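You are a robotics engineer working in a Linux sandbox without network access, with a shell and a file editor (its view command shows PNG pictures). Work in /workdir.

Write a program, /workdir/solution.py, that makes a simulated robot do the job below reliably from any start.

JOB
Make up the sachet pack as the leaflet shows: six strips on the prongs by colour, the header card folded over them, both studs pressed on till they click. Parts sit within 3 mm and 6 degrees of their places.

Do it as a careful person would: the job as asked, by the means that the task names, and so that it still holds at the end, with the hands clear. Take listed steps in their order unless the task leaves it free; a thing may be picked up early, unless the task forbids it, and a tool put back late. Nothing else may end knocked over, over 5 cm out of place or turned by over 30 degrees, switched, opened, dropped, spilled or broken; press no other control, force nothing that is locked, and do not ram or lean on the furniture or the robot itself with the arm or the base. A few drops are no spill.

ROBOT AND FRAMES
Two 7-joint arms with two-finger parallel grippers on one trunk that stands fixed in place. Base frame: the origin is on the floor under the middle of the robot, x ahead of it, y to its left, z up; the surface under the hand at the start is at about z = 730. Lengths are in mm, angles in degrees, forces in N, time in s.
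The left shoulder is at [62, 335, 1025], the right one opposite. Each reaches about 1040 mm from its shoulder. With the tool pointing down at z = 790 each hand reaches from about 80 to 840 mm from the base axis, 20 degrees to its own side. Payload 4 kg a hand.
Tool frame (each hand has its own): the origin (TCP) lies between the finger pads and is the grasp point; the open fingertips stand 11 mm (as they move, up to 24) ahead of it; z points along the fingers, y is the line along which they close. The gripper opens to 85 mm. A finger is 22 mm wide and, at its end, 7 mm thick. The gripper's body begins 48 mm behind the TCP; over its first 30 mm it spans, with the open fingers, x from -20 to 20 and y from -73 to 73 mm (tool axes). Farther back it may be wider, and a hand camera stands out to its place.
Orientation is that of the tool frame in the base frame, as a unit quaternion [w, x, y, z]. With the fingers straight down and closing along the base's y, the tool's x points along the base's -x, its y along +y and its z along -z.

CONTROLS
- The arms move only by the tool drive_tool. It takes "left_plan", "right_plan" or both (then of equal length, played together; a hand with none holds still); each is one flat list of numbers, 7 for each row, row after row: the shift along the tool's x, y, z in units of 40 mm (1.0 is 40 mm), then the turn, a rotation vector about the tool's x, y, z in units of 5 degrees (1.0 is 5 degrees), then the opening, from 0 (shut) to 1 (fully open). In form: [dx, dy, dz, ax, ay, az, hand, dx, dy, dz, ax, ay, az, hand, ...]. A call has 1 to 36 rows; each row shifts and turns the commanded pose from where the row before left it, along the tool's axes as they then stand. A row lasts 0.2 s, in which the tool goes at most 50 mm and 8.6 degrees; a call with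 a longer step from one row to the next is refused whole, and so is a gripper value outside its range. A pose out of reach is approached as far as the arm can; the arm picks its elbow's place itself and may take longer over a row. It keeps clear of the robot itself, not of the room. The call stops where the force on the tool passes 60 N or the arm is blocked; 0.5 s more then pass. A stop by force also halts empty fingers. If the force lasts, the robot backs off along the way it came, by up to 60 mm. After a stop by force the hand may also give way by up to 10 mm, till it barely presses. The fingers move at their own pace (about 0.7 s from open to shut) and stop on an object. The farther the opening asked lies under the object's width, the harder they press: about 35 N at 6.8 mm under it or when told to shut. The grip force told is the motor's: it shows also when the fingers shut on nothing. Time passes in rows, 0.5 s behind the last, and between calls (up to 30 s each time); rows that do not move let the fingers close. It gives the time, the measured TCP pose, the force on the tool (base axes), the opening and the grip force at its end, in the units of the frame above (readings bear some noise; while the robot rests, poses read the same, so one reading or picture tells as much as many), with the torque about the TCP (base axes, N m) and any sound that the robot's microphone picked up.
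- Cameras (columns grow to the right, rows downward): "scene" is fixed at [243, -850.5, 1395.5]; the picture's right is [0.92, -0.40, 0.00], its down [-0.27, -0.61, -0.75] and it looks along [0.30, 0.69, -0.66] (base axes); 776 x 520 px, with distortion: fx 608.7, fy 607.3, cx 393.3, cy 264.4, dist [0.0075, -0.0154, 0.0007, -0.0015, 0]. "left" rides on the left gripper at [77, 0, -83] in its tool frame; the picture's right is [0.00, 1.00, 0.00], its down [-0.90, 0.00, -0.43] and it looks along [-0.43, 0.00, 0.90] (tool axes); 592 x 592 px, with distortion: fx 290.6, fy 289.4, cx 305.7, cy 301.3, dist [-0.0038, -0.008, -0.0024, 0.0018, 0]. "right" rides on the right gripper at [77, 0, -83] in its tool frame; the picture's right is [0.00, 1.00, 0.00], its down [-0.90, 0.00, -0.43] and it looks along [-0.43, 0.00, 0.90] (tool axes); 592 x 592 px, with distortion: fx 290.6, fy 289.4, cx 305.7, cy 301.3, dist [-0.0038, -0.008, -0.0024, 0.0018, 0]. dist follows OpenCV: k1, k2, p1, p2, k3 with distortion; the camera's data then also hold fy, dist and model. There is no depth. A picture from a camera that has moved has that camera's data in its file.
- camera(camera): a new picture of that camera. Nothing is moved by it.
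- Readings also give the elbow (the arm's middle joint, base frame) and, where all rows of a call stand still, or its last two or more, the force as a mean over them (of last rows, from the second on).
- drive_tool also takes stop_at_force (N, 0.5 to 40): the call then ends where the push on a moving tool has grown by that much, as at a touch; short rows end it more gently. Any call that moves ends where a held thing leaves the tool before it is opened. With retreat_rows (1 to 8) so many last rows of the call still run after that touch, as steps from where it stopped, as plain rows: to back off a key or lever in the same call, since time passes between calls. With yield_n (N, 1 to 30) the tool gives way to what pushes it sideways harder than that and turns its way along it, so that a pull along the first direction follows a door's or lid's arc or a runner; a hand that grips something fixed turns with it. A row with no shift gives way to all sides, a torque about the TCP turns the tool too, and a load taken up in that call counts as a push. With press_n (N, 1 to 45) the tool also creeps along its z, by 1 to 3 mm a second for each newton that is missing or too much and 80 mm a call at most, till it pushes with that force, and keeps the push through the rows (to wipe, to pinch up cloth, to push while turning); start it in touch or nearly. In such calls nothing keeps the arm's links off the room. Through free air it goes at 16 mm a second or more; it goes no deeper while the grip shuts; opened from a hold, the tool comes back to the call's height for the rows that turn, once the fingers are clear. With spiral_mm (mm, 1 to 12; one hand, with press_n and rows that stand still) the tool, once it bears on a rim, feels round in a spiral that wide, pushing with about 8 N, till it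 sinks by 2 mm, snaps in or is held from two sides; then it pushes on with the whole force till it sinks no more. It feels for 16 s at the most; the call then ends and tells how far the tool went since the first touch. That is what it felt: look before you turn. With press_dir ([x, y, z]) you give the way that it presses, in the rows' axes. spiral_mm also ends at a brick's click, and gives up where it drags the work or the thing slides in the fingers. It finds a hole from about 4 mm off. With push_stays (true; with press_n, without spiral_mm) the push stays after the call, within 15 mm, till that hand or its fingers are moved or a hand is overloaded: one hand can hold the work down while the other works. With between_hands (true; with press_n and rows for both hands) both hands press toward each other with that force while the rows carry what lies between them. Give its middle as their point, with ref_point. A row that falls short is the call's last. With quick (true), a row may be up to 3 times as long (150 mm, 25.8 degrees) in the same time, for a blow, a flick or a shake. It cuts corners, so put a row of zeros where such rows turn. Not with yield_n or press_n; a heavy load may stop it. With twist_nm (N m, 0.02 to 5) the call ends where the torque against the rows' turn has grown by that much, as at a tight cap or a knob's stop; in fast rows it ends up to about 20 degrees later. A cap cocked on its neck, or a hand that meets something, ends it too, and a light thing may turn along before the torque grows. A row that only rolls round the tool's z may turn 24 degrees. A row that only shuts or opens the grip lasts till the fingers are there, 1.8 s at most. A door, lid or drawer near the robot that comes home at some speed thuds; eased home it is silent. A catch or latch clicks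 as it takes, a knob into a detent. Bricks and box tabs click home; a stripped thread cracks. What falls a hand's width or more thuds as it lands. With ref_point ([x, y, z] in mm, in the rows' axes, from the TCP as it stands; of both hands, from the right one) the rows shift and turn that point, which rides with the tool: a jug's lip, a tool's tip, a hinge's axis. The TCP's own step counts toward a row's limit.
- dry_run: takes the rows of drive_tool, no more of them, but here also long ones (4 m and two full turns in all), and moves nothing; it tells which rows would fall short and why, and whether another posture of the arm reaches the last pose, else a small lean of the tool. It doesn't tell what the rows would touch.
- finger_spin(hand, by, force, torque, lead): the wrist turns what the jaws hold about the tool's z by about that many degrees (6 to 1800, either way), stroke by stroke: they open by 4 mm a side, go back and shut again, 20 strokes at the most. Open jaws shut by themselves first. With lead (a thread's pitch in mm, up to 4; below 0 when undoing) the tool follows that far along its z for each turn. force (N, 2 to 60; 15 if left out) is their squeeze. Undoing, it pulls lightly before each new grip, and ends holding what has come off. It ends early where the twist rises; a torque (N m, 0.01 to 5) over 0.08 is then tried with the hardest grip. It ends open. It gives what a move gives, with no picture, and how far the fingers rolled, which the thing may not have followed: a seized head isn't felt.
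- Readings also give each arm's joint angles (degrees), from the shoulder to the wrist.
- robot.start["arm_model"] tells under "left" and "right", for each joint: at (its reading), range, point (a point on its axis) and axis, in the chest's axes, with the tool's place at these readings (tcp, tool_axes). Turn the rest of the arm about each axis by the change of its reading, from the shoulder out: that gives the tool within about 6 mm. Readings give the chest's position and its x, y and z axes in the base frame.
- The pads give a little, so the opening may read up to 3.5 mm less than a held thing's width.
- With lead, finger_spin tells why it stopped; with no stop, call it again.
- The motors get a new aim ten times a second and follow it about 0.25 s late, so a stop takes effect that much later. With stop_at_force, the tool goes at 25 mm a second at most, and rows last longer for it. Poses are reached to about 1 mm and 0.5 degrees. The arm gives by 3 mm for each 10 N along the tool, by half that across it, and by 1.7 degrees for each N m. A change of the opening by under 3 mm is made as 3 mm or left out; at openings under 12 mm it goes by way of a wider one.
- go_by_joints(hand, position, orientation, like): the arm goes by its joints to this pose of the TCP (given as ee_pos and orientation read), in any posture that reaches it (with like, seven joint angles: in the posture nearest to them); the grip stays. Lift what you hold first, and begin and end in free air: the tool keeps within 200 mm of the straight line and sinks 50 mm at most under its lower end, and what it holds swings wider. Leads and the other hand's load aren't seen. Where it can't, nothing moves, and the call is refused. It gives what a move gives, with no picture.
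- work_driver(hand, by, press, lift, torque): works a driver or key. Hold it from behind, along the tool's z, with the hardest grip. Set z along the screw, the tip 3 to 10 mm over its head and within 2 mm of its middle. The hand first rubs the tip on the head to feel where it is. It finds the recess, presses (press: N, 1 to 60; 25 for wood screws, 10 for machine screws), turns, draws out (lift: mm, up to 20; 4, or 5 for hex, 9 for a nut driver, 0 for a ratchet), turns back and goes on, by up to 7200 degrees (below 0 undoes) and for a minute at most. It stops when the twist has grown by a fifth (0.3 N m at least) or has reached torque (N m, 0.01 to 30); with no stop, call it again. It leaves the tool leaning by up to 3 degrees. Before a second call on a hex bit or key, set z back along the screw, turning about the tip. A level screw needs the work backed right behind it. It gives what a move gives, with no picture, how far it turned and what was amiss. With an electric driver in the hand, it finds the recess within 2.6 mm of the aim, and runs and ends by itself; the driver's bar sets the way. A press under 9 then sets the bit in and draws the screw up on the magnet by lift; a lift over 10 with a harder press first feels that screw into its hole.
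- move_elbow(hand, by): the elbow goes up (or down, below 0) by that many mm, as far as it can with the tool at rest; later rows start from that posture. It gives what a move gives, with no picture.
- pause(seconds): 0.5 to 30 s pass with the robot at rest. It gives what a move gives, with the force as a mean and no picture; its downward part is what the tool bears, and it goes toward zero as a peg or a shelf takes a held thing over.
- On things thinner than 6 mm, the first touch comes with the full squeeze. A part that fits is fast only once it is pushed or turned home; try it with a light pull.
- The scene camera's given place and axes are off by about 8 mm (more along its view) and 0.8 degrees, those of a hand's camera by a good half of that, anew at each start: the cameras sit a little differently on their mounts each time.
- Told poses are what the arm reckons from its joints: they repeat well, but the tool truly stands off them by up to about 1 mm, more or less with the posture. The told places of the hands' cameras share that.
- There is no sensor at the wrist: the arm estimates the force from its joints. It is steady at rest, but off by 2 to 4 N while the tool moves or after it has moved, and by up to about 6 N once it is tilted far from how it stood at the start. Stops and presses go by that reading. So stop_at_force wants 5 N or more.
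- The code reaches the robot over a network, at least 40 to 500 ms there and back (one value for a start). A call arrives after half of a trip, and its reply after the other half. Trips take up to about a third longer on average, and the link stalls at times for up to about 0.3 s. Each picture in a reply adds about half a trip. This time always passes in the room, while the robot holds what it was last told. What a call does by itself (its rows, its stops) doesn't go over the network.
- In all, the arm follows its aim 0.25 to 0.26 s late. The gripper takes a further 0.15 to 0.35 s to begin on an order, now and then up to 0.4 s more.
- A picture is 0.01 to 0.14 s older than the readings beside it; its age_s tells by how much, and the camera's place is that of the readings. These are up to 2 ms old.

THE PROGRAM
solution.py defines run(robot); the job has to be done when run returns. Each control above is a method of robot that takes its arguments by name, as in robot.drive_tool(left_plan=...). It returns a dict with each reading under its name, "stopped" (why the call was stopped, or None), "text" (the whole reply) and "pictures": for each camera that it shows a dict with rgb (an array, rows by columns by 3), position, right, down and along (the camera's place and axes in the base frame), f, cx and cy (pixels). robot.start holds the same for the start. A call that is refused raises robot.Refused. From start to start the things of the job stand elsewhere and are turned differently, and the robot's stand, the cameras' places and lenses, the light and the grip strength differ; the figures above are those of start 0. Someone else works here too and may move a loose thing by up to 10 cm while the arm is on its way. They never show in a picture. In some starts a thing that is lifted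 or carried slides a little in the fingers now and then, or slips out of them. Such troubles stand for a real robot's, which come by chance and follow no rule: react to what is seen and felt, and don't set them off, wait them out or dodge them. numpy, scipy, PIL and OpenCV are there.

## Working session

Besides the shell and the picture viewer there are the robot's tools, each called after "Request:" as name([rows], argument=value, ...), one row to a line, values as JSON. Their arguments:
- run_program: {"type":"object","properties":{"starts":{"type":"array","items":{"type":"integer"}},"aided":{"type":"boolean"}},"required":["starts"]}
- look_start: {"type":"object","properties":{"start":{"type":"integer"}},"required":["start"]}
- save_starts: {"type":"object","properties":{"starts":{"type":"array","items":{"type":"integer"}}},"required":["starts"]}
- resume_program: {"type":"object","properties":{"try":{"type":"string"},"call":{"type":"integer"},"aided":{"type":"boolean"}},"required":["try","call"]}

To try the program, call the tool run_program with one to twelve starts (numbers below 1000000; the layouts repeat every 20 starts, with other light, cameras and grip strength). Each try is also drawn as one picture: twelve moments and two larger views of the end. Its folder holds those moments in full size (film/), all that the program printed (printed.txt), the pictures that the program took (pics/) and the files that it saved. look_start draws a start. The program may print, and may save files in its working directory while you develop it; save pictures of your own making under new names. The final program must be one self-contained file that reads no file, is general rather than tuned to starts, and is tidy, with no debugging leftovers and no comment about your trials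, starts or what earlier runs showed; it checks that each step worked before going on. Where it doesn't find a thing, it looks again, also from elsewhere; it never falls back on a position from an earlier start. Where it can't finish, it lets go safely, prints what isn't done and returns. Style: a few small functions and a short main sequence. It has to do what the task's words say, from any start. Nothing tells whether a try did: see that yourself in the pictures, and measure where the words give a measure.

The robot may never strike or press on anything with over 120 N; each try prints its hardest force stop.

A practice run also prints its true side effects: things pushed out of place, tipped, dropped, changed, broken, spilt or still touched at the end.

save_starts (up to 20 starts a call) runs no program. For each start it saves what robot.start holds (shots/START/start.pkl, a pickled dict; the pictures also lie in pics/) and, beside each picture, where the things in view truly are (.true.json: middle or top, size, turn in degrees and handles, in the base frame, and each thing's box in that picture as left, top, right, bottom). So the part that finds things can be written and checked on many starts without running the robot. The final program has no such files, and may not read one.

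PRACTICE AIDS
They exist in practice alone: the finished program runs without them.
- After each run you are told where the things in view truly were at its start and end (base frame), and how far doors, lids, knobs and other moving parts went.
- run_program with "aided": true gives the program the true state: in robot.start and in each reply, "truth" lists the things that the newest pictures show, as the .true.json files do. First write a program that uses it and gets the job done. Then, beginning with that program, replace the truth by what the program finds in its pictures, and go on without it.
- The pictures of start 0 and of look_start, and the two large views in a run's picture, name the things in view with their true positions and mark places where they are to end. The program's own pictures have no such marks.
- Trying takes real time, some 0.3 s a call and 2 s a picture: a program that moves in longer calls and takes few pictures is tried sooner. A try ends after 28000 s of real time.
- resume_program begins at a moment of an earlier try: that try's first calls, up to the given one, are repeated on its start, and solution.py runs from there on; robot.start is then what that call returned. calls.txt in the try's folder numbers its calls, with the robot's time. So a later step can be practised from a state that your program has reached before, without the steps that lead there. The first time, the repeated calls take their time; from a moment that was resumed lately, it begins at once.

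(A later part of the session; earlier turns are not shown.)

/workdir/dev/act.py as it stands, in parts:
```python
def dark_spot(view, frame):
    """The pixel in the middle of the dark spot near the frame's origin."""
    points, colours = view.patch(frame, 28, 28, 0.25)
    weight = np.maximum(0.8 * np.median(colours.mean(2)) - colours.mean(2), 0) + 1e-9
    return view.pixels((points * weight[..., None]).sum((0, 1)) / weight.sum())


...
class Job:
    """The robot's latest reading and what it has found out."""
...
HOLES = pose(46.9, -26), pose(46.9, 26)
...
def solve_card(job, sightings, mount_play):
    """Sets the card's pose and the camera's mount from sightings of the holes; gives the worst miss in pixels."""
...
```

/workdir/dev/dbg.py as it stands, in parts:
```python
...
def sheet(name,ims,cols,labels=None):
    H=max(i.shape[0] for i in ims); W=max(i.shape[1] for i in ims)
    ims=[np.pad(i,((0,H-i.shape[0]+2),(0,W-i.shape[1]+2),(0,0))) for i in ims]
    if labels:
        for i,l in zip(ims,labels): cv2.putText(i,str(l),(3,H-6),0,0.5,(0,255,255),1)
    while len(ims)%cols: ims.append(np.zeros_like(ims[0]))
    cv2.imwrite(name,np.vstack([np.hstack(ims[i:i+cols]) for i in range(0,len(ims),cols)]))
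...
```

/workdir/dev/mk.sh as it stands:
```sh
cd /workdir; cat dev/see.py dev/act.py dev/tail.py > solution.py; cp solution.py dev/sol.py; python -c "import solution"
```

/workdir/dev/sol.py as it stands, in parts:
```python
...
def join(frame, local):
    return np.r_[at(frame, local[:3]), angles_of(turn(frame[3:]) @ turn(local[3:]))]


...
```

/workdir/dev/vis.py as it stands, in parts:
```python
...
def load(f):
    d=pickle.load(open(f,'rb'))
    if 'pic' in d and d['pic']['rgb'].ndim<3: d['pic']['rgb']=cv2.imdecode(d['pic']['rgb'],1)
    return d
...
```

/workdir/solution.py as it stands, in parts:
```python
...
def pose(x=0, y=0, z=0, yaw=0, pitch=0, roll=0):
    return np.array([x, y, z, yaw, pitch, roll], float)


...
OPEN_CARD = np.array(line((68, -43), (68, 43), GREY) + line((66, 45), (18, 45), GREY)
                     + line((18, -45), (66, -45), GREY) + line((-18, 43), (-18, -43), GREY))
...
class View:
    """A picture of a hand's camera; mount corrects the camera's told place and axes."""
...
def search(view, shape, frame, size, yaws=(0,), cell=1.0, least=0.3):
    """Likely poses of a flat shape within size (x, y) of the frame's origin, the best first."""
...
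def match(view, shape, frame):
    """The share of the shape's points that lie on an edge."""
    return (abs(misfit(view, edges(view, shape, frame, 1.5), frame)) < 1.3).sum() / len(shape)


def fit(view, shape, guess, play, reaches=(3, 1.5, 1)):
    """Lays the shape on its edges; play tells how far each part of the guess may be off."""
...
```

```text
truly, at the start (base frame, mm): pepper strip middle [450.0, -105.0, 754.0], turned -90.0 degrees; pepper strip middle [450.0, -423.0, 754.0], turned -90.0 degrees; turmeric strip middle [450.0, -37.0, 754.0], turned -90.0 degrees; turmeric strip middle [450.0, -491.0, 754.0], turned -90.0 degrees; chilli strip middle [450.0, 31.0, 754.0], turned -90.0 degrees; chilli strip middle [450.0, -355.0, 754.0], turned -90.0 degrees; fastener stud middle [561.0, -181.0, 746.0], turned -13.0 degrees; fastener stud middle [575.0, -271.0, 746.0], turned -168.0 degrees; second sachet of the other pepper strip middle [402.0, -423.0, 754.0], turned to 0.0 degrees (shut -60.0, open 60.0); second sachet of the other chilli strip middle [402.0, -355.0, 754.0], turned to 0.0 degrees (shut -60.0, open 60.0); second sachet of the other turmeric strip middle [402.0, -491.0, 754.0], turned to 0.0 degrees (shut -60.0, open 60.0); third sachet of the other pepper strip middle [362.0, -423.0, 754.0], turned to -0.0 degrees (shut -60.0, open 60.0); third sachet of the other chilli strip middle [362.0, -355.0, 754.0], turned to -0.0 degrees (shut -60.0, open 60.0); second sachet of the first chilli strip middle [402.0, 31.0, 754.0], turned to 0.0 degrees (shut -60.0, open 60.0); third sachet of the other turmeric strip middle [362.0, -491.0, 754.0], turned to -0.0 degrees (shut -60.0, open 60.0); header card middle [476.0, -230.0, 764.0], turned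 -90.0 degrees
truly, at the end (base frame, mm): pepper strip middle [461.0, -204.0, 757.0], turned -90.0 degrees; pepper strip middle [460.0, -257.0, 757.0], turned -90.0 degrees; turmeric strip middle [461.0, -204.0, 761.0], turned -91.0 degrees; turmeric strip middle [461.0, -257.0, 761.0], turned -90.0 degrees; chilli strip middle [461.0, -204.0, 765.0], turned -90.0 degrees; chilli strip middle [461.0, -257.0, 765.0], turned -90.0 degrees; fastener stud middle [480.0, -256.0, 776.0], turned -12.0 degrees; fastener stud middle [480.0, -204.0, 776.0], turned -168.0 degrees; second sachet of the other chilli strip middle [413.0, -257.0, 765.0], turned to 0.0 degrees (shut -60.0, open 60.0); header card front middle [476.0, -230.0, 769.0], turned to 89.0 degrees (shut 90.0, open 0.0); second sachet of the first chilli strip middle [413.0, -204.0, 765.0], turned to 0.0 degrees (shut -60.0, open 60.0); second sachet of the other turmeric strip middle [413.0, -257.0, 761.0], turned to 0.0 degrees (shut -60.0, open 60.0); third sachet of the other chilli strip middle [373.0, -256.0, 765.0], turned to -0.0 degrees (shut -60.0, open 60.0); second sachet of the first turmeric strip middle [413.0, -204.0, 761.0], turned to 0.0 degrees (shut -60.0, open 60.0); second sachet of the other pepper strip middle [412.0, -257.0, 757.0], turned to 0.0 degrees (shut -60.0, open 60.0); third sachet of the first chilli strip middle [373.0, -204.0, 765.0], turned to -0.0 degrees (shut -60.0, open 60.0)
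truly, parts that move: second sachet of the other pepper strip turns from -60 (shut) to 60 (open) degrees: 0 at the start, -0.3 to 59.1 on the way, 0 at the end; second sachet of the other chilli strip turns from -60 (shut) to 60 (open) degrees: 0 at the start, -0.7 to 57.5 on the way, 0 at the end; second sachet of the other turmeric strip turns from -60 (shut) to 60 (open) degrees: 0 at the start, -0.4 to 57.6 on the way, 0 at the end; third sachet of the other pepper strip turns from -60 (shut) to 60 (open) degrees: -0 at the start, -9.3 to 16.7 on the way, -0 at the end; third sachet of the other chilli strip turns from -60 (shut) to 60 (open) degrees: -0 at the start, -9.1 to 16 on the way, -0 at the end; second sachet of the first chilli strip turns from -60 (shut) to 60 (open) degrees: 0 at the start, -7.5 to 58.4 on the way, 0 at the end; third sachet of the other turmeric strip turns from -60 (shut) to 60 (open) degrees: -0 at the start, -9.5 to 16 on the way, -0 at the end; last sachet of the other pepper strip turns from -60 (shut) to 60 (open) degrees: 0 at the start, 0 to 3.4 on the way, 0 at the end

start 319: the program ran to its end; ended at 408 s after 277 calls; force stops 0; side effects: none; picture: runs/041_start319/film.png
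truly, at the start (base frame, mm): pepper strip middle [450.0, -205.0, 754.0], turned -90.0 degrees; pepper strip middle [450.0, -523.0, 754.0], turned -90.0 degrees; turmeric strip middle [450.0, -137.0, 754.0], turned -90.0 degrees; turmeric strip middle [450.0, -591.0, 754.0], turned -90.0 degrees; chilli strip middle [450.0, -69.0, 754.0], turned -90.0 degrees; chilli strip middle [450.0, -455.0, 754.0], turned -90.0 degrees; fastener stud middle [545.0, -206.0, 746.0], turned -152.0 degrees; fastener stud middle [574.0, -493.0, 746.0], turned -165.0 degrees; header card middle [476.0, -330.0, 764.0], turned -90.0 degrees; header card spine middle [501.0, -330.0, 755.0], turned to -0.0 degrees (shut 90.0, open 0.0); header card front middle [526.0, -330.0, 755.0], turned to -0.0 degrees (shut 90.0, open 0.0); second sachet of the other chilli strip middle [402.0, -455.0, 754.0], turned to 0.0 degrees (shut -60.0, open 60.0); third sachet of the other chilli strip middle [362.0, -455.0, 754.0], turned to -0.0 degrees (shut -60.0, open 60.0); second sachet of the other pepper strip middle [402.0, -523.0, 754.0], turned to 0.0 degrees (shut -60.0, open 60.0); sachet pack work board middle [405.0, -330.0, 744.0], turned -90.0 degrees; last sachet of the other chilli strip middle [322.0, -455.0, 754.0], turned to 0.0 degrees (shut -60.0, open 60.0)
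truly, at the end (base frame, mm): pepper strip middle [461.0, -303.0, 757.0], turned -91.0 degrees; pepper strip middle [461.0, -355.0, 757.0], turned -90.0 degrees; turmeric strip middle [461.0, -302.0, 761.0], turned -90.0 degrees; turmeric strip middle [461.0, -355.0, 761.0], turned -90.0 degrees; chilli strip middle [461.0, -302.0, 765.0], turned -90.0 degrees; chilli strip middle [461.0, -355.0, 765.0], turned -90.0 degrees; fastener stud middle [480.0, -304.0, 776.0], turned -151.0 degrees; fastener stud middle [480.0, -356.0, 776.0], turned -165.0 degrees; second sachet of the first chilli strip middle [413.0, -302.0, 765.0], turned to 0.0 degrees (shut -60.0, open 60.0); second sachet of the first turmeric strip middle [413.0, -302.0, 761.0], turned to 0.0 degrees (shut -60.0, open 60.0); third sachet of the first chilli strip middle [373.0, -302.0, 765.0], turned to -0.0 degrees (shut -60.0, open 60.0); header card front middle [477.0, -330.0, 769.0], turned to 92.9 degrees (shut 90.0, open 0.0); second sachet of the first pepper strip middle [413.0, -302.0, 757.0], turned to 0.0 degrees (shut -60.0, open 60.0); third sachet of the first turmeric strip middle [373.0, -302.0, 761.0], turned to -0.0 degrees (shut -60.0, open 60.0); third sachet of the first pepper strip middle [373.0, -302.0, 757.0], turned to -0.0 degrees (shut -60.0, open 60.0); second sachet of the other chilli strip middle [413.0, -355.0, 765.0], turned to 0.0 degrees (shut -60.0, open 60.0)
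truly, parts that move: header card spine turns from 90 (shut) to 0 (open) degrees: -0 at the start, -0 to 99.8 on the way, 86.1 at the end; header card front turns from 90 (shut) to 0 (open) degrees: -0 at the start, -0 to 102.6 on the way, 92.9 at the end; second sachet of the other chilli strip turns from -60 (shut) to 60 (open) degrees: 0 at the start, -0.8 to 57.3 on the way, 0 at the end; third sachet of the other chilli strip turns from -60 (shut) to 60 (open) degrees: -0 at the start, -9.5 to 15.9 on the way, -0 at the end; second sachet of the other pepper strip turns from -60 (shut) to 60 (open) degrees: 0 at the start, -0.3 to 59 on the way, 0 at the end; last sachet of the other chilli strip turns from -60 (shut) to 60 (open) degrees: 0 at the start, 0 to 3.3 on the way, 3.3 at the end; kitchen scale tare button slides from 0 (shut) to 2 (open) mm: -0 at the start, -0 to -0 on the way, -0 at the end; second sachet of the first pepper strip turns from -60 (shut) to 60 (open) degrees: 0 at the start, -2.9 to 57.6 on the way, 0 at the end

start 321: the program ran to its end; ended at 389 s after 287 calls; force stops 0; side effects: none; picture: runs/041_start321/film.png
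truly, at the start (base frame, mm): pepper strip middle [450.0, -105.0, 754.0], turned -90.0 degrees; pepper strip middle [450.0, -423.0, 754.0], turned -90.0 degrees; turmeric strip middle [450.0, -37.0, 754.0], turned -90.0 degrees; turmeric strip middle [450.0, -491.0, 754.0], turned -90.0 degrees; chilli strip middle [450.0, 31.0, 754.0], turned -90.0 degrees; chilli strip middle [450.0, -355.0, 754.0], turned -90.0 degrees; fastener stud middle [545.0, -147.0, 746.0], turned 171.0 degrees; fastener stud middle [542.0, -300.0, 746.0], turned -173.0 degrees; second sachet of the other pepper strip middle [402.0, -423.0, 754.0], turned to 0.0 degrees (shut -60.0, open 60.0); second sachet of the other chilli strip middle [402.0, -355.0, 754.0], turned to 0.0 degrees (shut -60.0, open 60.0); second sachet of the other turmeric strip middle [402.0, -491.0, 754.0], turned to 0.0 degrees (shut -60.0, open 60.0); third sachet of the other pepper strip middle [362.0, -423.0, 754.0], turned to -0.0 degrees (shut -60.0, open 60.0); third sachet of the other chilli strip middle [362.0, -355.0, 754.0], turned to -0.0 degrees (shut -60.0, open 60.0); third sachet of the other turmeric strip middle [362.0, -491.0, 754.0], turned to -0.0 degrees (shut -60.0, open 60.0); header card middle [476.0, -230.0, 764.0], turned -90.0 degrees; second sachet of the first chilli strip middle [402.0, 31.0, 754.0], turned to 0.0 degrees (shut -60.0, open 60.0)
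truly, at the end (base frame, mm): pepper strip middle [461.0, -204.0, 757.0], turned -89.0 degrees; pepper strip middle [460.0, -256.0, 757.0], turned -90.0 degrees; turmeric strip middle [461.0, -204.0, 761.0], turned -90.0 degrees; turmeric strip middle [461.0, -256.0, 761.0], turned -90.0 degrees; chilli strip middle [461.0, -204.0, 765.0], turned -90.0 degrees; chilli strip middle [461.0, -256.0, 765.0], turned -90.0 degrees; fastener stud middle [480.0, -204.0, 776.0], turned 171.0 degrees; fastener stud middle [480.0, -256.0, 776.0], turned -172.0 degrees; second sachet of the other chilli strip middle [413.0, -256.0, 765.0], turned to 0.0 degrees (shut -60.0, open 60.0); header card front middle [476.0, -230.0, 769.0], turned to 88.9 degrees (shut 90.0, open 0.0); second sachet of the first chilli strip middle [413.0, -204.0, 765.0], turned to 0.0 degrees (shut -60.0, open 60.0); second sachet of the other turmeric strip middle [413.0, -256.0, 761.0], turned to 0.0 degrees (shut -60.0, open 60.0); third sachet of the other chilli strip middle [373.0, -256.0, 765.0], turned to -0.0 degrees (shut -60.0, open 60.0); second sachet of the first turmeric strip middle [413.0, -204.0, 761.0], turned to 0.0 degrees (shut -60.0, open 60.0); second sachet of the other pepper strip middle [412.0, -256.0, 757.0], turned to 0.0 degrees (shut -60.0, open 60.0); third sachet of the first chilli strip middle [373.0, -204.0, 765.0], turned to -0.0 degrees (shut -60.0, open 60.0)
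truly, parts that move: second sachet of the other pepper strip turns from -60 (shut) to 60 (open) degrees: 0 at the start, -1.8 to 58.8 on the way, 0 at the end; second sachet of the other chilli strip turns from -60 (shut) to 60 (open) degrees: 0 at the start, -1.1 to 58.8 on the way, 0 at the end; second sachet of the other turmeric strip turns from -60 (shut) to 60 (open) degrees: 0 at the start, -1.8 to 57.7 on the way, 0 at the end; third sachet of the other pepper strip turns from -60 (shut) to 60 (open) degrees: -0 at the start, -9.4 to 16.6 on the way, -0 at the end; third sachet of the other chilli strip turns from -60 (shut) to 60 (open) degrees: -0 at the start, -10.1 to 16.6 on the way, -0 at the end; third sachet of the other turmeric strip turns from -60 (shut) to 60 (open) degrees: -0 at the start, -9.8 to 16.1 on the way, -0 at the end; second sachet of the first chilli strip turns from -60 (shut) to 60 (open) degrees: 0 at the start, -7.6 to 60 on the way, 0 at the end; last sachet of the other pepper strip turns from -60 (shut) to 60 (open) degrees: 0 at the start, 0 to 3.4 on the way, 0 at the end

start 322: the program ran to its end; ended at 348 s after 273 calls; force stops 0; side effects: none; picture: runs/041_start322/film.png
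truly, at the start (base frame, mm): pepper strip middle [450.0, -105.0, 754.0], turned -90.0 degrees; pepper strip middle [450.0, -423.0, 754.0], turned -90.0 degrees; turmeric strip middle [450.0, -37.0, 754.0], turned -90.0 degrees; turmeric strip middle [450.0, -491.0, 754.0], turned -90.0 degrees; chilli strip middle [450.0, 31.0, 754.0], turned -90.0 degrees; chilli strip middle [450.0, -355.0, 754.0], turned -90.0 degrees; fastener stud middle [547.0, -106.0, 746.0], turned -56.0 degrees; fastener stud middle [528.0, -307.0, 746.0], turned 30.0 degrees; header card middle [476.0, -230.0, 764.0], turned -90.0 degrees; header card spine middle [501.0, -230.0, 755.0], turned to -0.0 degrees (shut 90.0, open 0.0); header card front middle [526.0, -230.0, 755.0], turned to -0.0 degrees (shut 90.0, open 0.0); second sachet of the other chilli strip middle [402.0, -355.0, 754.0], turned to 0.0 degrees (shut -60.0, open 60.0); sachet pack work board middle [405.0, -230.0, 744.0], turned -90.0 degrees; third sachet of the other chilli strip middle [362.0, -355.0, 754.0], turned to -0.0 degrees (shut -60.0, open 60.0); second sachet of the other pepper strip middle [402.0, -423.0, 754.0], turned to 0.0 degrees (shut -60.0, open 60.0); last sachet of the other chilli strip middle [322.0, -355.0, 754.0], turned to 0.0 degrees (shut -60.0, open 60.0)
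truly, at the end (base frame, mm): pepper strip middle [461.0, -204.0, 757.0], turned -90.0 degrees; pepper strip middle [460.0, -256.0, 757.0], turned -90.0 degrees; turmeric strip middle [461.0, -204.0, 761.0], turned -91.0 degrees; turmeric strip middle [461.0, -256.0, 761.0], turned -90.0 degrees; chilli strip middle [461.0, -204.0, 765.0], turned -90.0 degrees; chilli strip middle [461.0, -256.0, 765.0], turned -90.0 degrees; fastener stud middle [480.0, -204.0, 776.0], turned -56.0 degrees; fastener stud middle [480.0, -256.0, 776.0], turned 31.0 degrees; second sachet of the other chilli strip middle [413.0, -256.0, 765.0], turned to 0.0 degrees (shut -60.0, open 60.0); header card front middle [477.0, -230.0, 769.0], turned to 91.8 degrees (shut 90.0, open 0.0); second sachet of the first chilli strip middle [413.0, -204.0, 765.0], turned to 0.0 degrees (shut -60.0, open 60.0); second sachet of the other turmeric strip middle [413.0, -256.0, 761.0], turned to 0.0 degrees (shut -60.0, open 60.0); third sachet of the other chilli strip middle [373.0, -256.0, 765.0], turned to -0.0 degrees (shut -60.0, open 60.0); second sachet of the first turmeric strip middle [413.0, -204.0, 761.0], turned to 0.0 degrees (shut -60.0, open 60.0); second sachet of the other pepper strip middle [412.0, -256.0, 757.0], turned to 0.0 degrees (shut -60.0, open 60.0); third sachet of the first chilli strip middle [373.0, -204.0, 765.0], turned to -0.0 degrees (shut -60.0, open 60.0)
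truly, parts that move: header card spine turns from 90 (shut) to 0 (open) degrees: -0 at the start, -0 to 98 on the way, 87.3 at the end; header card front turns from 90 (shut) to 0 (open) degrees: -0 at the start, -0 to 104.2 on the way, 91.8 at the end; second sachet of the other chilli strip turns from -60 (shut) to 60 (open) degrees: 0 at the start, -0.5 to 57.2 on the way, 0 at the end; third sachet of the other chilli strip turns from -60 (shut) to 60 (open) degrees: -0 at the start, -9.4 to 15.9 on the way, -0 at the end; second sachet of the other pepper strip turns from -60 (shut) to 60 (open) degrees: 0 at the start, -0.1 to 57.8 on the way, 0 at the end; last sachet of the other chilli strip turns from -60 (shut) to 60 (open) degrees: 0 at the start, 0 to 3.3 on the way, 3.3 at the end; kitchen scale tare button slides from 0 (shut) to 2 (open) mm: -0 at the start, -0 to -0 on the way, -0 at the end; second sachet of the first pepper strip turns from -60 (shut) to 60 (open) degrees: 0 at the start, -2.2 to 57.5 on the way, 0 at the end
```

```bash
cd /workdir && cp solution.py dev/final_v7.py && sh dev/mk.sh && cp dev/act.py dev/act_v7.py && ls runs/041_start314/pics | grep png | tr '\n' ' '; cat > /tmp/a.py <<'E'
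import sys; sys.path.insert(0,'/workdir/dev')
from rp import *
def loadpic(f):
    p = json.load(open(f[:-3] + 'json')); p = {k: np.array(v) if isinstance(v, list) else v for k, v in p.items()}
    p['rgb'] = cv2.imread(f)[:, :, ::-1].copy(); return p
fs=sorted(f for f in glob.glob('runs/041_start314/pics/*right.png') if '/000_' not in f)
ims=[]
card=pose(476,-230,755)
for f in fs[:8]:
    v=View(loadpic(f),pose())
    gs=search(v,OPEN_CARD,card,(30,30),(0,),cell=2)[:3]
    out=[]
    for g in gs:
        c=fit(v,OPEN_CARD,g,pose(5,5,8,3)); out.append((np.round(c[:4],1),round(match(v,OPEN_CARD,c),2)))
    print(f[-14:],out)
    ims.append(cv2.resize(cv2.imread(f)[:420],None,fx=0.7,fy=0.7,interpolation=cv2.INTER_AREA))
sheet('v/a.png',ims,4)
E
python /tmp/a.py
```

```text
000_left.png 000_right.png 000_scene.png 006_right.png 008_right.png 011_right.png 015_right.png 018_right.png 023_right.png 026_right.png 030_right.png 032_right.png 035_right.png 038_right.png 042_right.png 046_right.png 050_right.png 053_right.png 057_right.png 059_right.png /006_right.png [(array([ 466.4, -230. ,  776.6,   -0. ]), np.float64(1.0)), (array([ 446.3, -229.6,  776.4,   -0.5]), np.float64(0.37))]
/008_right.png [(array([ 477.4, -227.2,  755.2,   -0.1]), np.float64(0.5))]
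/011_right.png [(array([ 483.5, -225.5,  754.7,   -0.2]), np.float64(0.5))]
/015_right.png [(array([ 483.8, -225.8,  754.6,   -0.1]), np.float64(0.5))]
/018_right.png [(array([ 482.9, -225.5,  755. ,    0.2]), np.float64(0.5))]
/023_right.png [(array([ 477.1, -242.6,  754.8,   -0.4]), np.float64(0.5))]
/026_right.png [(array([ 477.3, -219.4,  755. ,   -0. ]), np.float64(0.5))]
/030_right.png [(array([ 488.4, -225. ,  755.3,   -0.1]), np.float64(0.49))]
```

View /workdir/v/a.png

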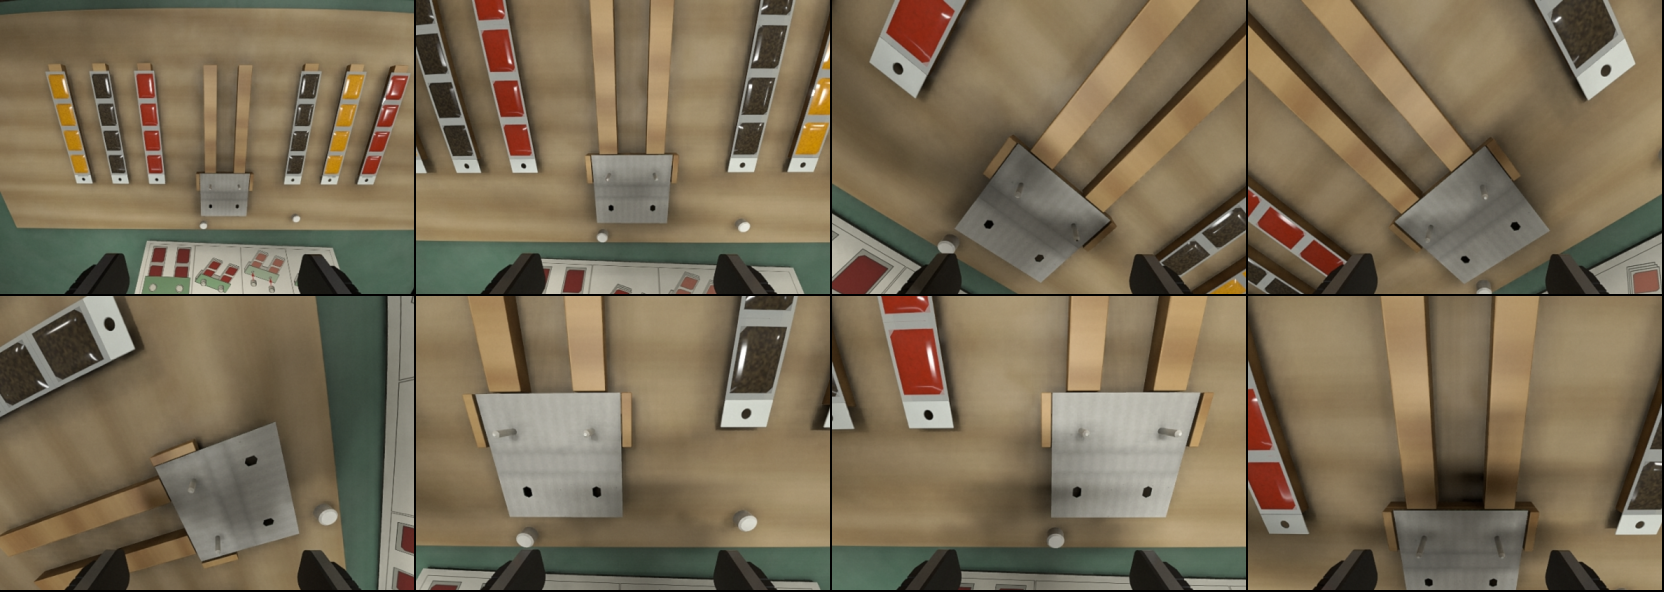

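```bash
cd /workdir && cat > /tmp/lp.py <<'E'
import sys; sys.path.insert(0,'/workdir/dev')
from rp import *
def loadpic(f):
    p = json.load(open(f[:-3] + 'json')); p = {k: np.array(v) if isinstance(v, list) else v for k, v in p.items()}
    p['rgb'] = cv2.imread(f)[:, :, ::-1].copy(); return p
def pics(d): return sorted(f for f in glob.glob(d+'/pics/*right.png') if '/000_' not in f)
E
cat > /tmp/a.py <<'E'
import sys; sys.path.insert(0,'/tmp')
from lp import *
def card_holes2(view, near, size, yaws=(0,)):
    for rise in 0, 12, -12, 24, -24:
        for guess in search(view, OPEN_CARD, near + pose(z=rise), size, yaws, cell=2)[:3]:
            card = fit(view, OPEN_CARD, guess, pose(5, 5, 8, 3))
            if match(view, OPEN_CARD, card) > 0.7:
                return card, np.array([dark_spot(view, join(card, hole)) for hole in HOLES])
class R: start={}
seen=set()
for d in sorted(glob.glob('runs/04[01]_*')+glob.glob('runs/028_*')):
    fs=pics(d); j=Job(R)
    v=View(loadpic(fs[0]),pose())
    f=card_holes2(v,pose(480,-250,755),(220,350),range(-32,33,4)); j.card=pose(*f[0][:2],755,f[0][3]); z0=f[0][2]
    S=[]
    for fn in fs[1:8]:
        v=View(loadpic(fn),j.mount); f=card_holes2(v,j.card,(30,30))
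        if f: S.append((v,f[1])); miss=solve_card(j,S,pose(5,5,8,.6,.6,.6))
    print(d[5:],round(z0),len(S),round(miss,2),np.round(j.mount,1),np.round(j.card[[0,1,3]],1), round(v.picture['f'],1))
E
python /tmp/a.py
```

```text
028_start201 751 7 0.43 [ -0.2   2.9 -11.3  -0.1  -0.5  -0.3] [ 476.1 -230.9   -0.1] 290.6
028_start202 764 7 0.67 [ 0.5 -1.3  2.9  0.4  0.2  0. ] [ 475.7 -230.3   -0.4] 290.6
028_start203 775 7 0.48 [-4.5 -0.6 12.9  0.   0.1  0.5] [ 476.2 -230.    -0. ] 290.6
028_start204 761 7 0.57 [ 0.4 -0.2  1.3 -0.1 -0.2 -0.1] [ 476.6 -180.1   -0. ] 290.6
028_start205 760 7 0.44 [-3.8 -2.9  1.2 -0.2 -0.1 -0.3] [ 476.6 -178.8   -0. ] 290.6
028_start206 755 7 0.31 [ 1.2  2.1 -3.1 -0.   0.   0.2] [ 475.4 -230.1   -0. ] 290.6
028_start207 766 7 0.51 [-0.3 -1.1  4.6  0.1  0.2  0.4] [ 475.2 -229.8    0.1] 290.6
028_start208 757 7 0.28 [-1.2 -1.2 -0.2  0.3  0.2 -0.3] [ 475.2 -230.3   -0. ] 290.6
028_start209 757 7 0.47 [-0.2 -6.  -4.   0.2  0.3 -0. ] [ 475.8 -229.8    0.1] 290.6
028_start212 765 7 0.36 [-0.4  1.7  7.9  0.2 -0.   0.1] [ 475.1 -330.4   -0.2] 290.6
028_start220 766 7 0.45 [-6.9 -4.4  2.2 -0.6 -0.2  0.1] [ 525.6 -280.8   -0. ] 290.6
028_start230 758 7 0.29 [-0.6  3.2 -0.5 -1.1  0.6  0.4] [ 476.5 -278.9    0.1] 290.6
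040_start250 757 7 0.28 [ 2.4 -1.8 -4.  -0.2  0.2 -0.4] [ 476.  -279.4   -0.1] 290.6
040_start253 757 7 0.3 [ 0.4 -2.  -4.2  0.3 -0.1  0.2] [ 476.1 -179.8   -0.1] 290.6
040_start256 760 7 0.33 [ 6.   6.2  1.4 -0.   0.2 -0.2] [ 475.8 -229.5    0.1] 290.6
040_start259 762 7 0.48 [ 3.9  3.6  1.7  0.   0.2 -0.3] [ 476.2 -329.7    0.1] 290.6
041_start310 762 7 0.42 [ 1.  -3.   0.9  0.1 -0.1 -0. ] [ 475.8 -280.1   -0.1] 290.6
041_start311 760 7 0.6 [-0.2  4.1  7.7 -0.3 -0.  -0.7] [ 476.3 -231.     0.1] 290.6
041_start312 767 7 0.48 [ 4.3 -1.2  4.   0.5  0.3  0.1] [ 475.3 -330.1   -0. ] 290.6
041_start313 761 7 0.55 [-4.8 -1.1  0.5  0.1 -0.4 -0.3] [ 476.6 -179.3   -0.1] 290.6
041_start314 777 7 0.3 [ 1.1  0.1 19.1 -0.1 -0.3  0. ] [ 475.7 -231.2   -0. ] 290.6Traceback (most recent call last):
  File "/tmp/a.py", line 14, in <module>
    f=card_holes2(v,pose(480,-250,755),(220,350),range(-32,33,4)); j.card=pose(*f[0][:2],755,f[0][3]); z0=f[0][2]
                                                                                ~^^^
TypeError: 'NoneType' object is not subscriptable
```

```bash
cd /workdir && cat > /tmp/a.py <<'E'
import sys; sys.path.insert(0,'/tmp')
from lp import *
fs=pics('runs/041_start315'); ims=[]
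for f in fs[:3]:
    v=View(loadpic(f),pose())
    for rise in 0,12,-12,24,-24:
        gs=search(v,OPEN_CARD,pose(480,-250,755+rise),(220,350),range(-32,33,4),cell=2)[:3]
        print(f[-14:],rise,[(np.round(c[:4]).tolist(),round(float(match(v,OPEN_CARD,c)),2)) for c in [fit(v,OPEN_CARD,g,pose(5,5,8,3)) for g in gs]])
    ims.append(cv2.imread(f)[:420])
sheet('v/a.png',ims,3)
E
python /tmp/a.py
```

```text
/006_right.png 0 [([470.0, -231.0, 769.0, -1.0], 0.68), ([316.0, -7.0, 757.0, -0.0], 0.5), ([315.0, -384.0, 756.0, 0.0], 0.42)]
/006_right.png 12 [([471.0, -231.0, 769.0, -1.0], 0.67), ([316.0, -8.0, 757.0, -0.0], 0.51), ([582.0, -212.0, 779.0, -0.0], 0.45)]
/006_right.png -12 [([478.0, -226.0, 743.0, -1.0], 0.35), ([315.0, -384.0, 756.0, 0.0], 0.42), ([309.0, -450.0, 728.0, -13.0], 0.19)]
/006_right.png 24 [([471.0, -231.0, 769.0, -1.0], 0.67), ([317.0, -15.0, 766.0, -0.0], 0.34), ([573.0, -211.0, 793.0, -1.0], 0.49)]
/006_right.png -24 [([490.0, -224.0, 731.0, -1.0], 0.33), ([308.0, -457.0, 719.0, -12.0], 0.25), ([419.0, -67.0, 732.0, 0.0], 0.24)]
/008_right.png 0 [([468.0, -227.0, 770.0, -0.0], 0.73), ([316.0, -12.0, 758.0, -0.0], 0.35), ([351.0, -13.0, 776.0, 0.0], 0.46)]
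/008_right.png 12 [([468.0, -227.0, 770.0, -0.0], 0.72), ([351.0, -20.0, 776.0, -0.0], 0.36), ([316.0, -15.0, 758.0, -0.0], 0.35)]
/008_right.png -12 [([470.0, -229.0, 766.0, 0.0], 0.56), ([316.0, -12.0, 758.0, -0.0], 0.35), ([602.0, -278.0, 742.0, 0.0], 0.35)]
/008_right.png 24 [([468.0, -227.0, 770.0, -0.0], 0.75), ([560.0, -201.0, 799.0, -1.0], 0.38), ([351.0, -22.0, 776.0, -0.0], 0.35)]
/008_right.png -24 [([475.0, -230.0, 757.0, 2.0], 0.32), ([283.0, 0.0, 713.0, -2.0], 0.2), ([611.0, -283.0, 730.0, -0.0], 0.33)]
/010_right.png 0 [([473.0, -231.0, 768.0, -0.0], 0.87), ([336.0, -313.0, 754.0, -0.0], 0.2), ([335.0, -77.0, 755.0, 3.0], 0.25)]
/010_right.png 12 [([473.0, -231.0, 768.0, -0.0], 0.87), ([338.0, -78.0, 762.0, -2.0], 0.26), ([342.0, -297.0, 765.0, -0.0], 0.15)]
/010_right.png -12 [([329.0, -387.0, 740.0, -3.0], 0.23), ([333.0, -146.0, 742.0, -0.0], 0.26), ([331.0, -316.0, 739.0, -0.0], 0.32)]
/010_right.png 24 [([473.0, -231.0, 768.0, -0.0], 0.88), ([575.0, -210.0, 788.0, -0.0], 0.42), ([345.0, -296.0, 780.0, 0.0], 0.13)]
/010_right.png -24 [([325.0, -65.0, 730.0, -2.0], 0.31), ([326.0, -392.0, 733.0, -5.0], 0.19), ([611.0, -325.0, 734.0, -0.0], 0.38)]
```

View /workdir/v/a.png

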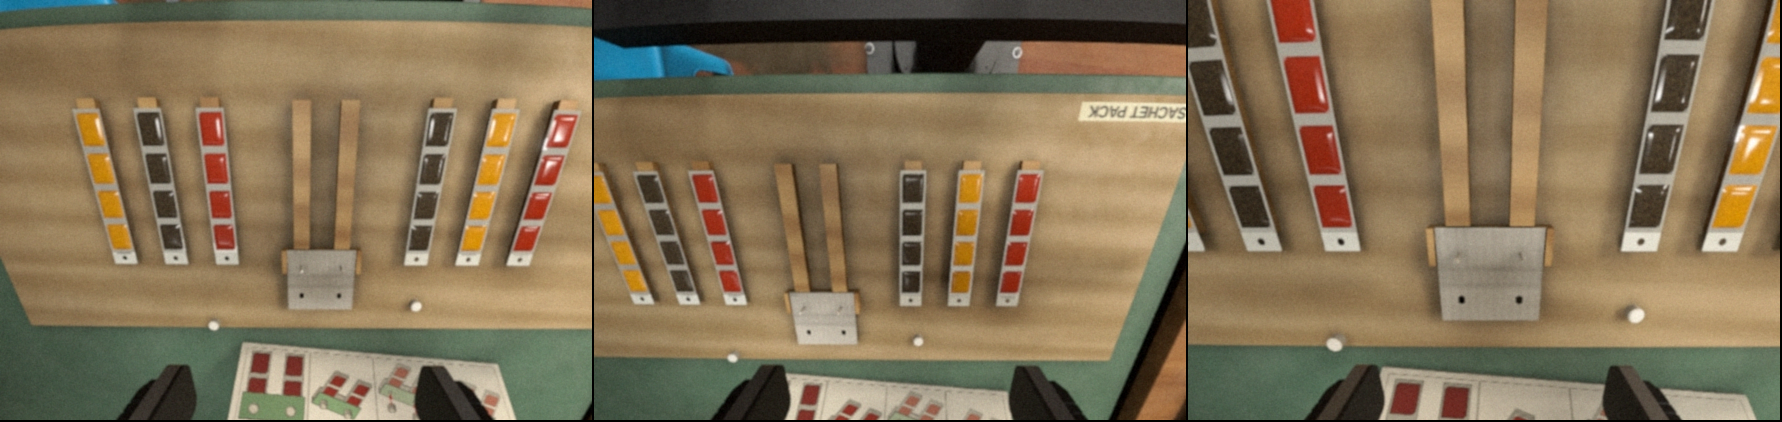

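```bash
cd /workdir && ls shots | wc -l && ls shots | tr '\n' ' ' && cat dev/vis.py | head -20; df -h . | tail -1; nproc
```

```text
20
0 1 10 11 12 13 14 15 16 17 18 19 2 3 4 5 6 7 8 9 import pickle, numpy as np, cv2
def load(f):
    d=pickle.load(open(f,'rb'))
    if 'pic' in d and d['pic']['rgb'].ndim<3: d['pic']['rgb']=cv2.imdecode(d['pic']['rgb'],1)
    return d
def K(p): return np.array([[p['f'],0,p['cx']],[0,p['fy'],p['cy']],[0,0,1.]])
def axes(p): return np.array([p['right'],p['down'],p['along']],float)
def project(p,X):
    X=np.asarray(X,float); c=(X-p['position'])@axes(p).T
    x,y=c[...,0]/c[...,2],c[...,1]/c[...,2]
    k1,k2,p1,p2,k3=p['dist']; r2=x*x+y*y
    g=1+k1*r2+k2*r2*r2+k3*r2**3
    return np.stack([p['f']*(x*g+2*p1*x*y+p2*(r2+2*x*x))+p['cx'],p['fy']*(y*g+p1*(r2+2*y*y)+2*p2*x*y)+p['cy']],-1)
def ray(p,uv):
    n=cv2.undistortPoints(np.array(uv,float).reshape(-1,1,2),K(p),np.array(p['dist'],float)).reshape(-1,2)
    d=np.c_[n,np.ones(len(n))]@axes(p)
    return d/np.linalg.norm(d,axis=1,keepdims=True)
def onz(p,uv,z):
    d=ray(p,uv); return p['position']+d*((z-p['position'][2])/d[:,2:3])
def topview(p,x0,x1,y0,y1,z,s=8,grid=10):
/dev/vda        252G  6.0G   76G   8% /
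2
```

Request:
save_starts(starts=[400,401,402,403,404,405,406,407,408,409,410,411,412,413,414,415,416,417,418,419])

```text
shots/400: start.pkl, pics/000_scene.true.json, pics/000_right.true.json, pics/000_left.true.json
shots/401: start.pkl, pics/000_scene.true.json, pics/000_right.true.json, pics/000_left.true.json
shots/402: start.pkl, pics/000_scene.true.json, pics/000_right.true.json, pics/000_left.true.json
shots/403: start.pkl, pics/000_scene.true.json, pics/000_right.true.json, pics/000_left.true.json
shots/404: start.pkl, pics/000_scene.true.json, pics/000_right.true.json, pics/000_left.true.json
shots/405: start.pkl, pics/000_scene.true.json, pics/000_right.true.json, pics/000_left.true.json
shots/406: start.pkl, pics/000_scene.true.json, pics/000_right.true.json, pics/000_left.true.json
shots/407: start.pkl, pics/000_scene.true.json, pics/000_right.true.json, pics/000_left.true.json
shots/408: start.pkl, pics/000_scene.true.json, pics/000_right.true.json, pics/000_left.true.json
shots/409: start.pkl, pics/000_scene.true.json, pics/000_right.true.json, pics/000_left.true.json
shots/410: start.pkl, pics/000_scene.true.json, pics/000_right.true.json, pics/000_left.true.json
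shots/411: start.pkl, pics/000_scene.true.json, pics/000_right.true.json, pics/000_left.true.json
shots/412: start.pkl, pics/000_scene.true.json, pics/000_right.true.json, pics/000_left.true.json
shots/413: start.pkl, pics/000_scene.true.json, pics/000_right.true.json, pics/000_left.true.json
shots/414: start.pkl, pics/000_scene.true.json, pics/000_right.true.json, pics/000_left.true.json
shots/415: start.pkl, pics/000_scene.true.json, pics/000_right.true.json, pics/000_left.true.json
shots/416: start.pkl, pics/000_scene.true.json, pics/000_right.true.json, pics/000_left.true.json
shots/417: start.pkl, pics/000_scene.true.json, pics/000_right.true.json, pics/000_left.true.json
shots/418: start.pkl, pics/000_scene.true.json, pics/000_right.true.json, pics/000_left.true.json
shots/419: start.pkl, pics/000_scene.true.json, pics/000_right.true.json, pics/000_left.true.json
```

Request:
save_starts(starts=[420,421,422,423,424,425,426,427,428,429,430,431,432,433,434,435,436,437,438,439])

```text
shots/420: start.pkl, pics/000_scene.true.json, pics/000_right.true.json, pics/000_left.true.json
shots/421: start.pkl, pics/000_scene.true.json, pics/000_right.true.json, pics/000_left.true.json
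shots/422: start.pkl, pics/000_scene.true.json, pics/000_right.true.json, pics/000_left.true.json
shots/423: start.pkl, pics/000_scene.true.json, pics/000_right.true.json, pics/000_left.true.json
shots/424: start.pkl, pics/000_scene.true.json, pics/000_right.true.json, pics/000_left.true.json
shots/425: start.pkl, pics/000_scene.true.json, pics/000_right.true.json, pics/000_left.true.json
shots/426: start.pkl, pics/000_scene.true.json, pics/000_right.true.json, pics/000_left.true.json
shots/427: start.pkl, pics/000_scene.true.json, pics/000_right.true.json, pics/000_left.true.json
shots/428: start.pkl, pics/000_scene.true.json, pics/000_right.true.json, pics/000_left.true.json
shots/429: start.pkl, pics/000_scene.true.json, pics/000_right.true.json, pics/000_left.true.json
shots/430: start.pkl, pics/000_scene.true.json, pics/000_right.true.json, pics/000_left.true.json
shots/431: start.pkl, pics/000_scene.true.json, pics/000_right.true.json, pics/000_left.true.json
shots/432: start.pkl, pics/000_scene.true.json, pics/000_right.true.json, pics/000_left.true.json
shots/433: start.pkl, pics/000_scene.true.json, pics/000_right.true.json, pics/000_left.true.json
shots/434: start.pkl, pics/000_scene.true.json, pics/000_right.true.json, pics/000_left.true.json
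shots/435: start.pkl, pics/000_scene.true.json, pics/000_right.true.json, pics/000_left.true.json
shots/436: start.pkl, pics/000_scene.true.json, pics/000_right.true.json, pics/000_left.true.json
shots/437: start.pkl, pics/000_scene.true.json, pics/000_right.true.json, pics/000_left.true.json
shots/438: start.pkl, pics/000_scene.true.json, pics/000_right.true.json, pics/000_left.true.json
shots/439: start.pkl, pics/000_scene.true.json, pics/000_right.true.json, pics/000_left.true.json
```

Request:
save_starts(starts=[440,441,442,443,444,445,446,447,448,449,450,451,452,453,454,455,456,457,458,459])

```text
shots/440: start.pkl, pics/000_scene.true.json, pics/000_right.true.json, pics/000_left.true.json
shots/441: start.pkl, pics/000_scene.true.json, pics/000_right.true.json, pics/000_left.true.json
shots/442: start.pkl, pics/000_scene.true.json, pics/000_right.true.json, pics/000_left.true.json
shots/443: start.pkl, pics/000_scene.true.json, pics/000_right.true.json, pics/000_left.true.json
shots/444: start.pkl, pics/000_scene.true.json, pics/000_right.true.json, pics/000_left.true.json
shots/445: start.pkl, pics/000_scene.true.json, pics/000_right.true.json, pics/000_left.true.json
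shots/446: start.pkl, pics/000_scene.true.json, pics/000_right.true.json, pics/000_left.true.json
shots/447: start.pkl, pics/000_scene.true.json, pics/000_right.true.json, pics/000_left.true.json
shots/448: start.pkl, pics/000_scene.true.json, pics/000_right.true.json, pics/000_left.true.json
shots/449: start.pkl, pics/000_scene.true.json, pics/000_right.true.json, pics/000_left.true.json
shots/450: start.pkl, pics/000_scene.true.json, pics/000_right.true.json, pics/000_left.true.json
shots/451: start.pkl, pics/000_scene.true.json, pics/000_right.true.json, pics/000_left.true.json
shots/452: start.pkl, pics/000_scene.true.json, pics/000_right.true.json, pics/000_left.true.json
shots/453: start.pkl, pics/000_scene.true.json, pics/000_right.true.json, pics/000_left.true.json
shots/454: start.pkl, pics/000_scene.true.json, pics/000_right.true.json, pics/000_left.true.json
shots/455: start.pkl, pics/000_scene.true.json, pics/000_right.true.json, pics/000_left.true.json
shots/456: start.pkl, pics/000_scene.true.json, pics/000_right.true.json, pics/000_left.true.json
shots/457: start.pkl, pics/000_scene.true.json, pics/000_right.true.json, pics/000_left.true.json
shots/458: start.pkl, pics/000_scene.true.json, pics/000_right.true.json, pics/000_left.true.json
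shots/459: start.pkl, pics/000_scene.true.json, pics/000_right.true.json, pics/000_left.true.json
```

Request:
save_starts(starts=[460,461,462,463,464,465,466,467,468,469,470,471,472,473,474,475,476,477,478,479])

```text
shots/460: start.pkl, pics/000_scene.true.json, pics/000_right.true.json, pics/000_left.true.json
shots/461: start.pkl, pics/000_scene.true.json, pics/000_right.true.json, pics/000_left.true.json
shots/462: start.pkl, pics/000_scene.true.json, pics/000_right.true.json, pics/000_left.true.json
shots/463: start.pkl, pics/000_scene.true.json, pics/000_right.true.json, pics/000_left.true.json
shots/464: start.pkl, pics/000_scene.true.json, pics/000_right.true.json, pics/000_left.true.json
shots/465: start.pkl, pics/000_scene.true.json, pics/000_right.true.json, pics/000_left.true.json
shots/466: start.pkl, pics/000_scene.true.json, pics/000_right.true.json, pics/000_left.true.json
shots/467: start.pkl, pics/000_scene.true.json, pics/000_right.true.json, pics/000_left.true.json
shots/468: start.pkl, pics/000_scene.true.json, pics/000_right.true.json, pics/000_left.true.json
shots/469: start.pkl, pics/000_scene.true.json, pics/000_right.true.json, pics/000_left.true.json
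shots/470: start.pkl, pics/000_scene.true.json, pics/000_right.true.json, pics/000_left.true.json
shots/471: start.pkl, pics/000_scene.true.json, pics/000_right.true.json, pics/000_left.true.json
shots/472: start.pkl, pics/000_scene.true.json, pics/000_right.true.json, pics/000_left.true.json
shots/473: start.pkl, pics/000_scene.true.json, pics/000_right.true.json, pics/000_left.true.json
shots/474: start.pkl, pics/000_scene.true.json, pics/000_right.true.json, pics/000_left.true.json
shots/475: start.pkl, pics/000_scene.true.json, pics/000_right.true.json, pics/000_left.true.json
shots/476: start.pkl, pics/000_scene.true.json, pics/000_right.true.json, pics/000_left.true.json
shots/477: start.pkl, pics/000_scene.true.json, pics/000_right.true.json, pics/000_left.true.json
shots/478: start.pkl, pics/000_scene.true.json, pics/000_right.true.json, pics/000_left.true.json
shots/479: start.pkl, pics/000_scene.true.json, pics/000_right.true.json, pics/000_left.true.json
```

Request:
save_starts(starts=[480,481,482,483,484,485,486,487,488,489,490,491,492,493,494,495,496,497,498,499])

```text
shots/480: start.pkl, pics/000_scene.true.json, pics/000_right.true.json, pics/000_left.true.json
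shots/481: start.pkl, pics/000_scene.true.json, pics/000_right.true.json, pics/000_left.true.json
shots/482: start.pkl, pics/000_scene.true.json, pics/000_right.true.json, pics/000_left.true.json
shots/483: start.pkl, pics/000_scene.true.json, pics/000_right.true.json, pics/000_left.true.json
shots/484: start.pkl, pics/000_scene.true.json, pics/000_right.true.json, pics/000_left.true.json
shots/485: start.pkl, pics/000_scene.true.json, pics/000_right.true.json, pics/000_left.true.json
shots/486: start.pkl, pics/000_scene.true.json, pics/000_right.true.json, pics/000_left.true.json
shots/487: start.pkl, pics/000_scene.true.json, pics/000_right.true.json, pics/000_left.true.json
shots/488: start.pkl, pics/000_scene.true.json, pics/000_right.true.json, pics/000_left.true.json
shots/489: start.pkl, pics/000_scene.true.json, pics/000_right.true.json, pics/000_left.true.json
shots/490: start.pkl, pics/000_scene.true.json, pics/000_right.true.json, pics/000_left.true.json
shots/491: start.pkl, pics/000_scene.true.json, pics/000_right.true.json, pics/000_left.true.json
shots/492: start.pkl, pics/000_scene.true.json, pics/000_right.true.json, pics/000_left.true.json
shots/493: start.pkl, pics/000_scene.true.json, pics/000_right.true.json, pics/000_left.true.json
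shots/494: start.pkl, pics/000_scene.true.json, pics/000_right.true.json, pics/000_left.true.json
shots/495: start.pkl, pics/000_scene.true.json, pics/000_right.true.json, pics/000_left.true.json
shots/496: start.pkl, pics/000_scene.true.json, pics/000_right.true.json, pics/000_left.true.json
shots/497: start.pkl, pics/000_scene.true.json, pics/000_right.true.json, pics/000_left.true.json
shots/498: start.pkl, pics/000_scene.true.json, pics/000_right.true.json, pics/000_left.true.json
shots/499: start.pkl, pics/000_scene.true.json, pics/000_right.true.json, pics/000_left.true.json
```

Request:
save_starts(starts=[500,501,502,503,504,505,506,507,508,509,510,511,512,513,514,515,516,517,518,519])

```text
shots/500: start.pkl, pics/000_scene.true.json, pics/000_right.true.json, pics/000_left.true.json
shots/501: start.pkl, pics/000_scene.true.json, pics/000_right.true.json, pics/000_left.true.json
shots/502: start.pkl, pics/000_scene.true.json, pics/000_right.true.json, pics/000_left.true.json
shots/503: start.pkl, pics/000_scene.true.json, pics/000_right.true.json, pics/000_left.true.json
shots/504: start.pkl, pics/000_scene.true.json, pics/000_right.true.json, pics/000_left.true.json
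shots/505: start.pkl, pics/000_scene.true.json, pics/000_right.true.json, pics/000_left.true.json
shots/506: start.pkl, pics/000_scene.true.json, pics/000_right.true.json, pics/000_left.true.json
shots/507: start.pkl, pics/000_scene.true.json, pics/000_right.true.json, pics/000_left.true.json
shots/508: start.pkl, pics/000_scene.true.json, pics/000_right.true.json, pics/000_left.true.json
shots/509: start.pkl, pics/000_scene.true.json, pics/000_right.true.json, pics/000_left.true.json
shots/510: start.pkl, pics/000_scene.true.json, pics/000_right.true.json, pics/000_left.true.json
shots/511: start.pkl, pics/000_scene.true.json, pics/000_right.true.json, pics/000_left.true.json
shots/512: start.pkl, pics/000_scene.true.json, pics/000_right.true.json, pics/000_left.true.json
shots/513: start.pkl, pics/000_scene.true.json, pics/000_right.true.json, pics/000_left.true.json
shots/514: start.pkl, pics/000_scene.true.json, pics/000_right.true.json, pics/000_left.true.json
shots/515: start.pkl, pics/000_scene.true.json, pics/000_right.true.json, pics/000_left.true.json
shots/516: start.pkl, pics/000_scene.true.json, pics/000_right.true.json, pics/000_left.true.json
shots/517: start.pkl, pics/000_scene.true.json, pics/000_right.true.json, pics/000_left.true.json
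shots/518: start.pkl, pics/000_scene.true.json, pics/000_right.true.json, pics/000_left.true.json
shots/519: start.pkl, pics/000_scene.true.json, pics/000_right.true.json, pics/000_left.true.json
```

Request:
save_starts(starts=[520,521,522,523,524,525,526,527,528,529,530,531,532,533,534,535,536,537,538,539])

```text
shots/520: start.pkl, pics/000_scene.true.json, pics/000_right.true.json, pics/000_left.true.json
shots/521: start.pkl, pics/000_scene.true.json, pics/000_right.true.json, pics/000_left.true.json
shots/522: start.pkl, pics/000_scene.true.json, pics/000_right.true.json, pics/000_left.true.json
shots/523: start.pkl, pics/000_scene.true.json, pics/000_right.true.json, pics/000_left.true.json
shots/524: start.pkl, pics/000_scene.true.json, pics/000_right.true.json, pics/000_left.true.json
shots/525: start.pkl, pics/000_scene.true.json, pics/000_right.true.json, pics/000_left.true.json
shots/526: start.pkl, pics/000_scene.true.json, pics/000_right.true.json, pics/000_left.true.json
shots/527: start.pkl, pics/000_scene.true.json, pics/000_right.true.json, pics/000_left.true.json
shots/528: start.pkl, pics/000_scene.true.json, pics/000_right.true.json, pics/000_left.true.json
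shots/529: start.pkl, pics/000_scene.true.json, pics/000_right.true.json, pics/000_left.true.json
shots/530: start.pkl, pics/000_scene.true.json, pics/000_right.true.json, pics/000_left.true.json
shots/531: start.pkl, pics/000_scene.true.json, pics/000_right.true.json, pics/000_left.true.json
shots/532: start.pkl, pics/000_scene.true.json, pics/000_right.true.json, pics/000_left.true.json
shots/533: start.pkl, pics/000_scene.true.json, pics/000_right.true.json, pics/000_left.true.json
shots/534: start.pkl, pics/000_scene.true.json, pics/000_right.true.json, pics/000_left.true.json
shots/535: start.pkl, pics/000_scene.true.json, pics/000_right.true.json, pics/000_left.true.json
shots/536: start.pkl, pics/000_scene.true.json, pics/000_right.true.json, pics/000_left.true.json
shots/537: start.pkl, pics/000_scene.true.json, pics/000_right.true.json, pics/000_left.true.json
shots/538: start.pkl, pics/000_scene.true.json, pics/000_right.true.json, pics/000_left.true.json
shots/539: start.pkl, pics/000_scene.true.json, pics/000_right.true.json, pics/000_left.true.json
```

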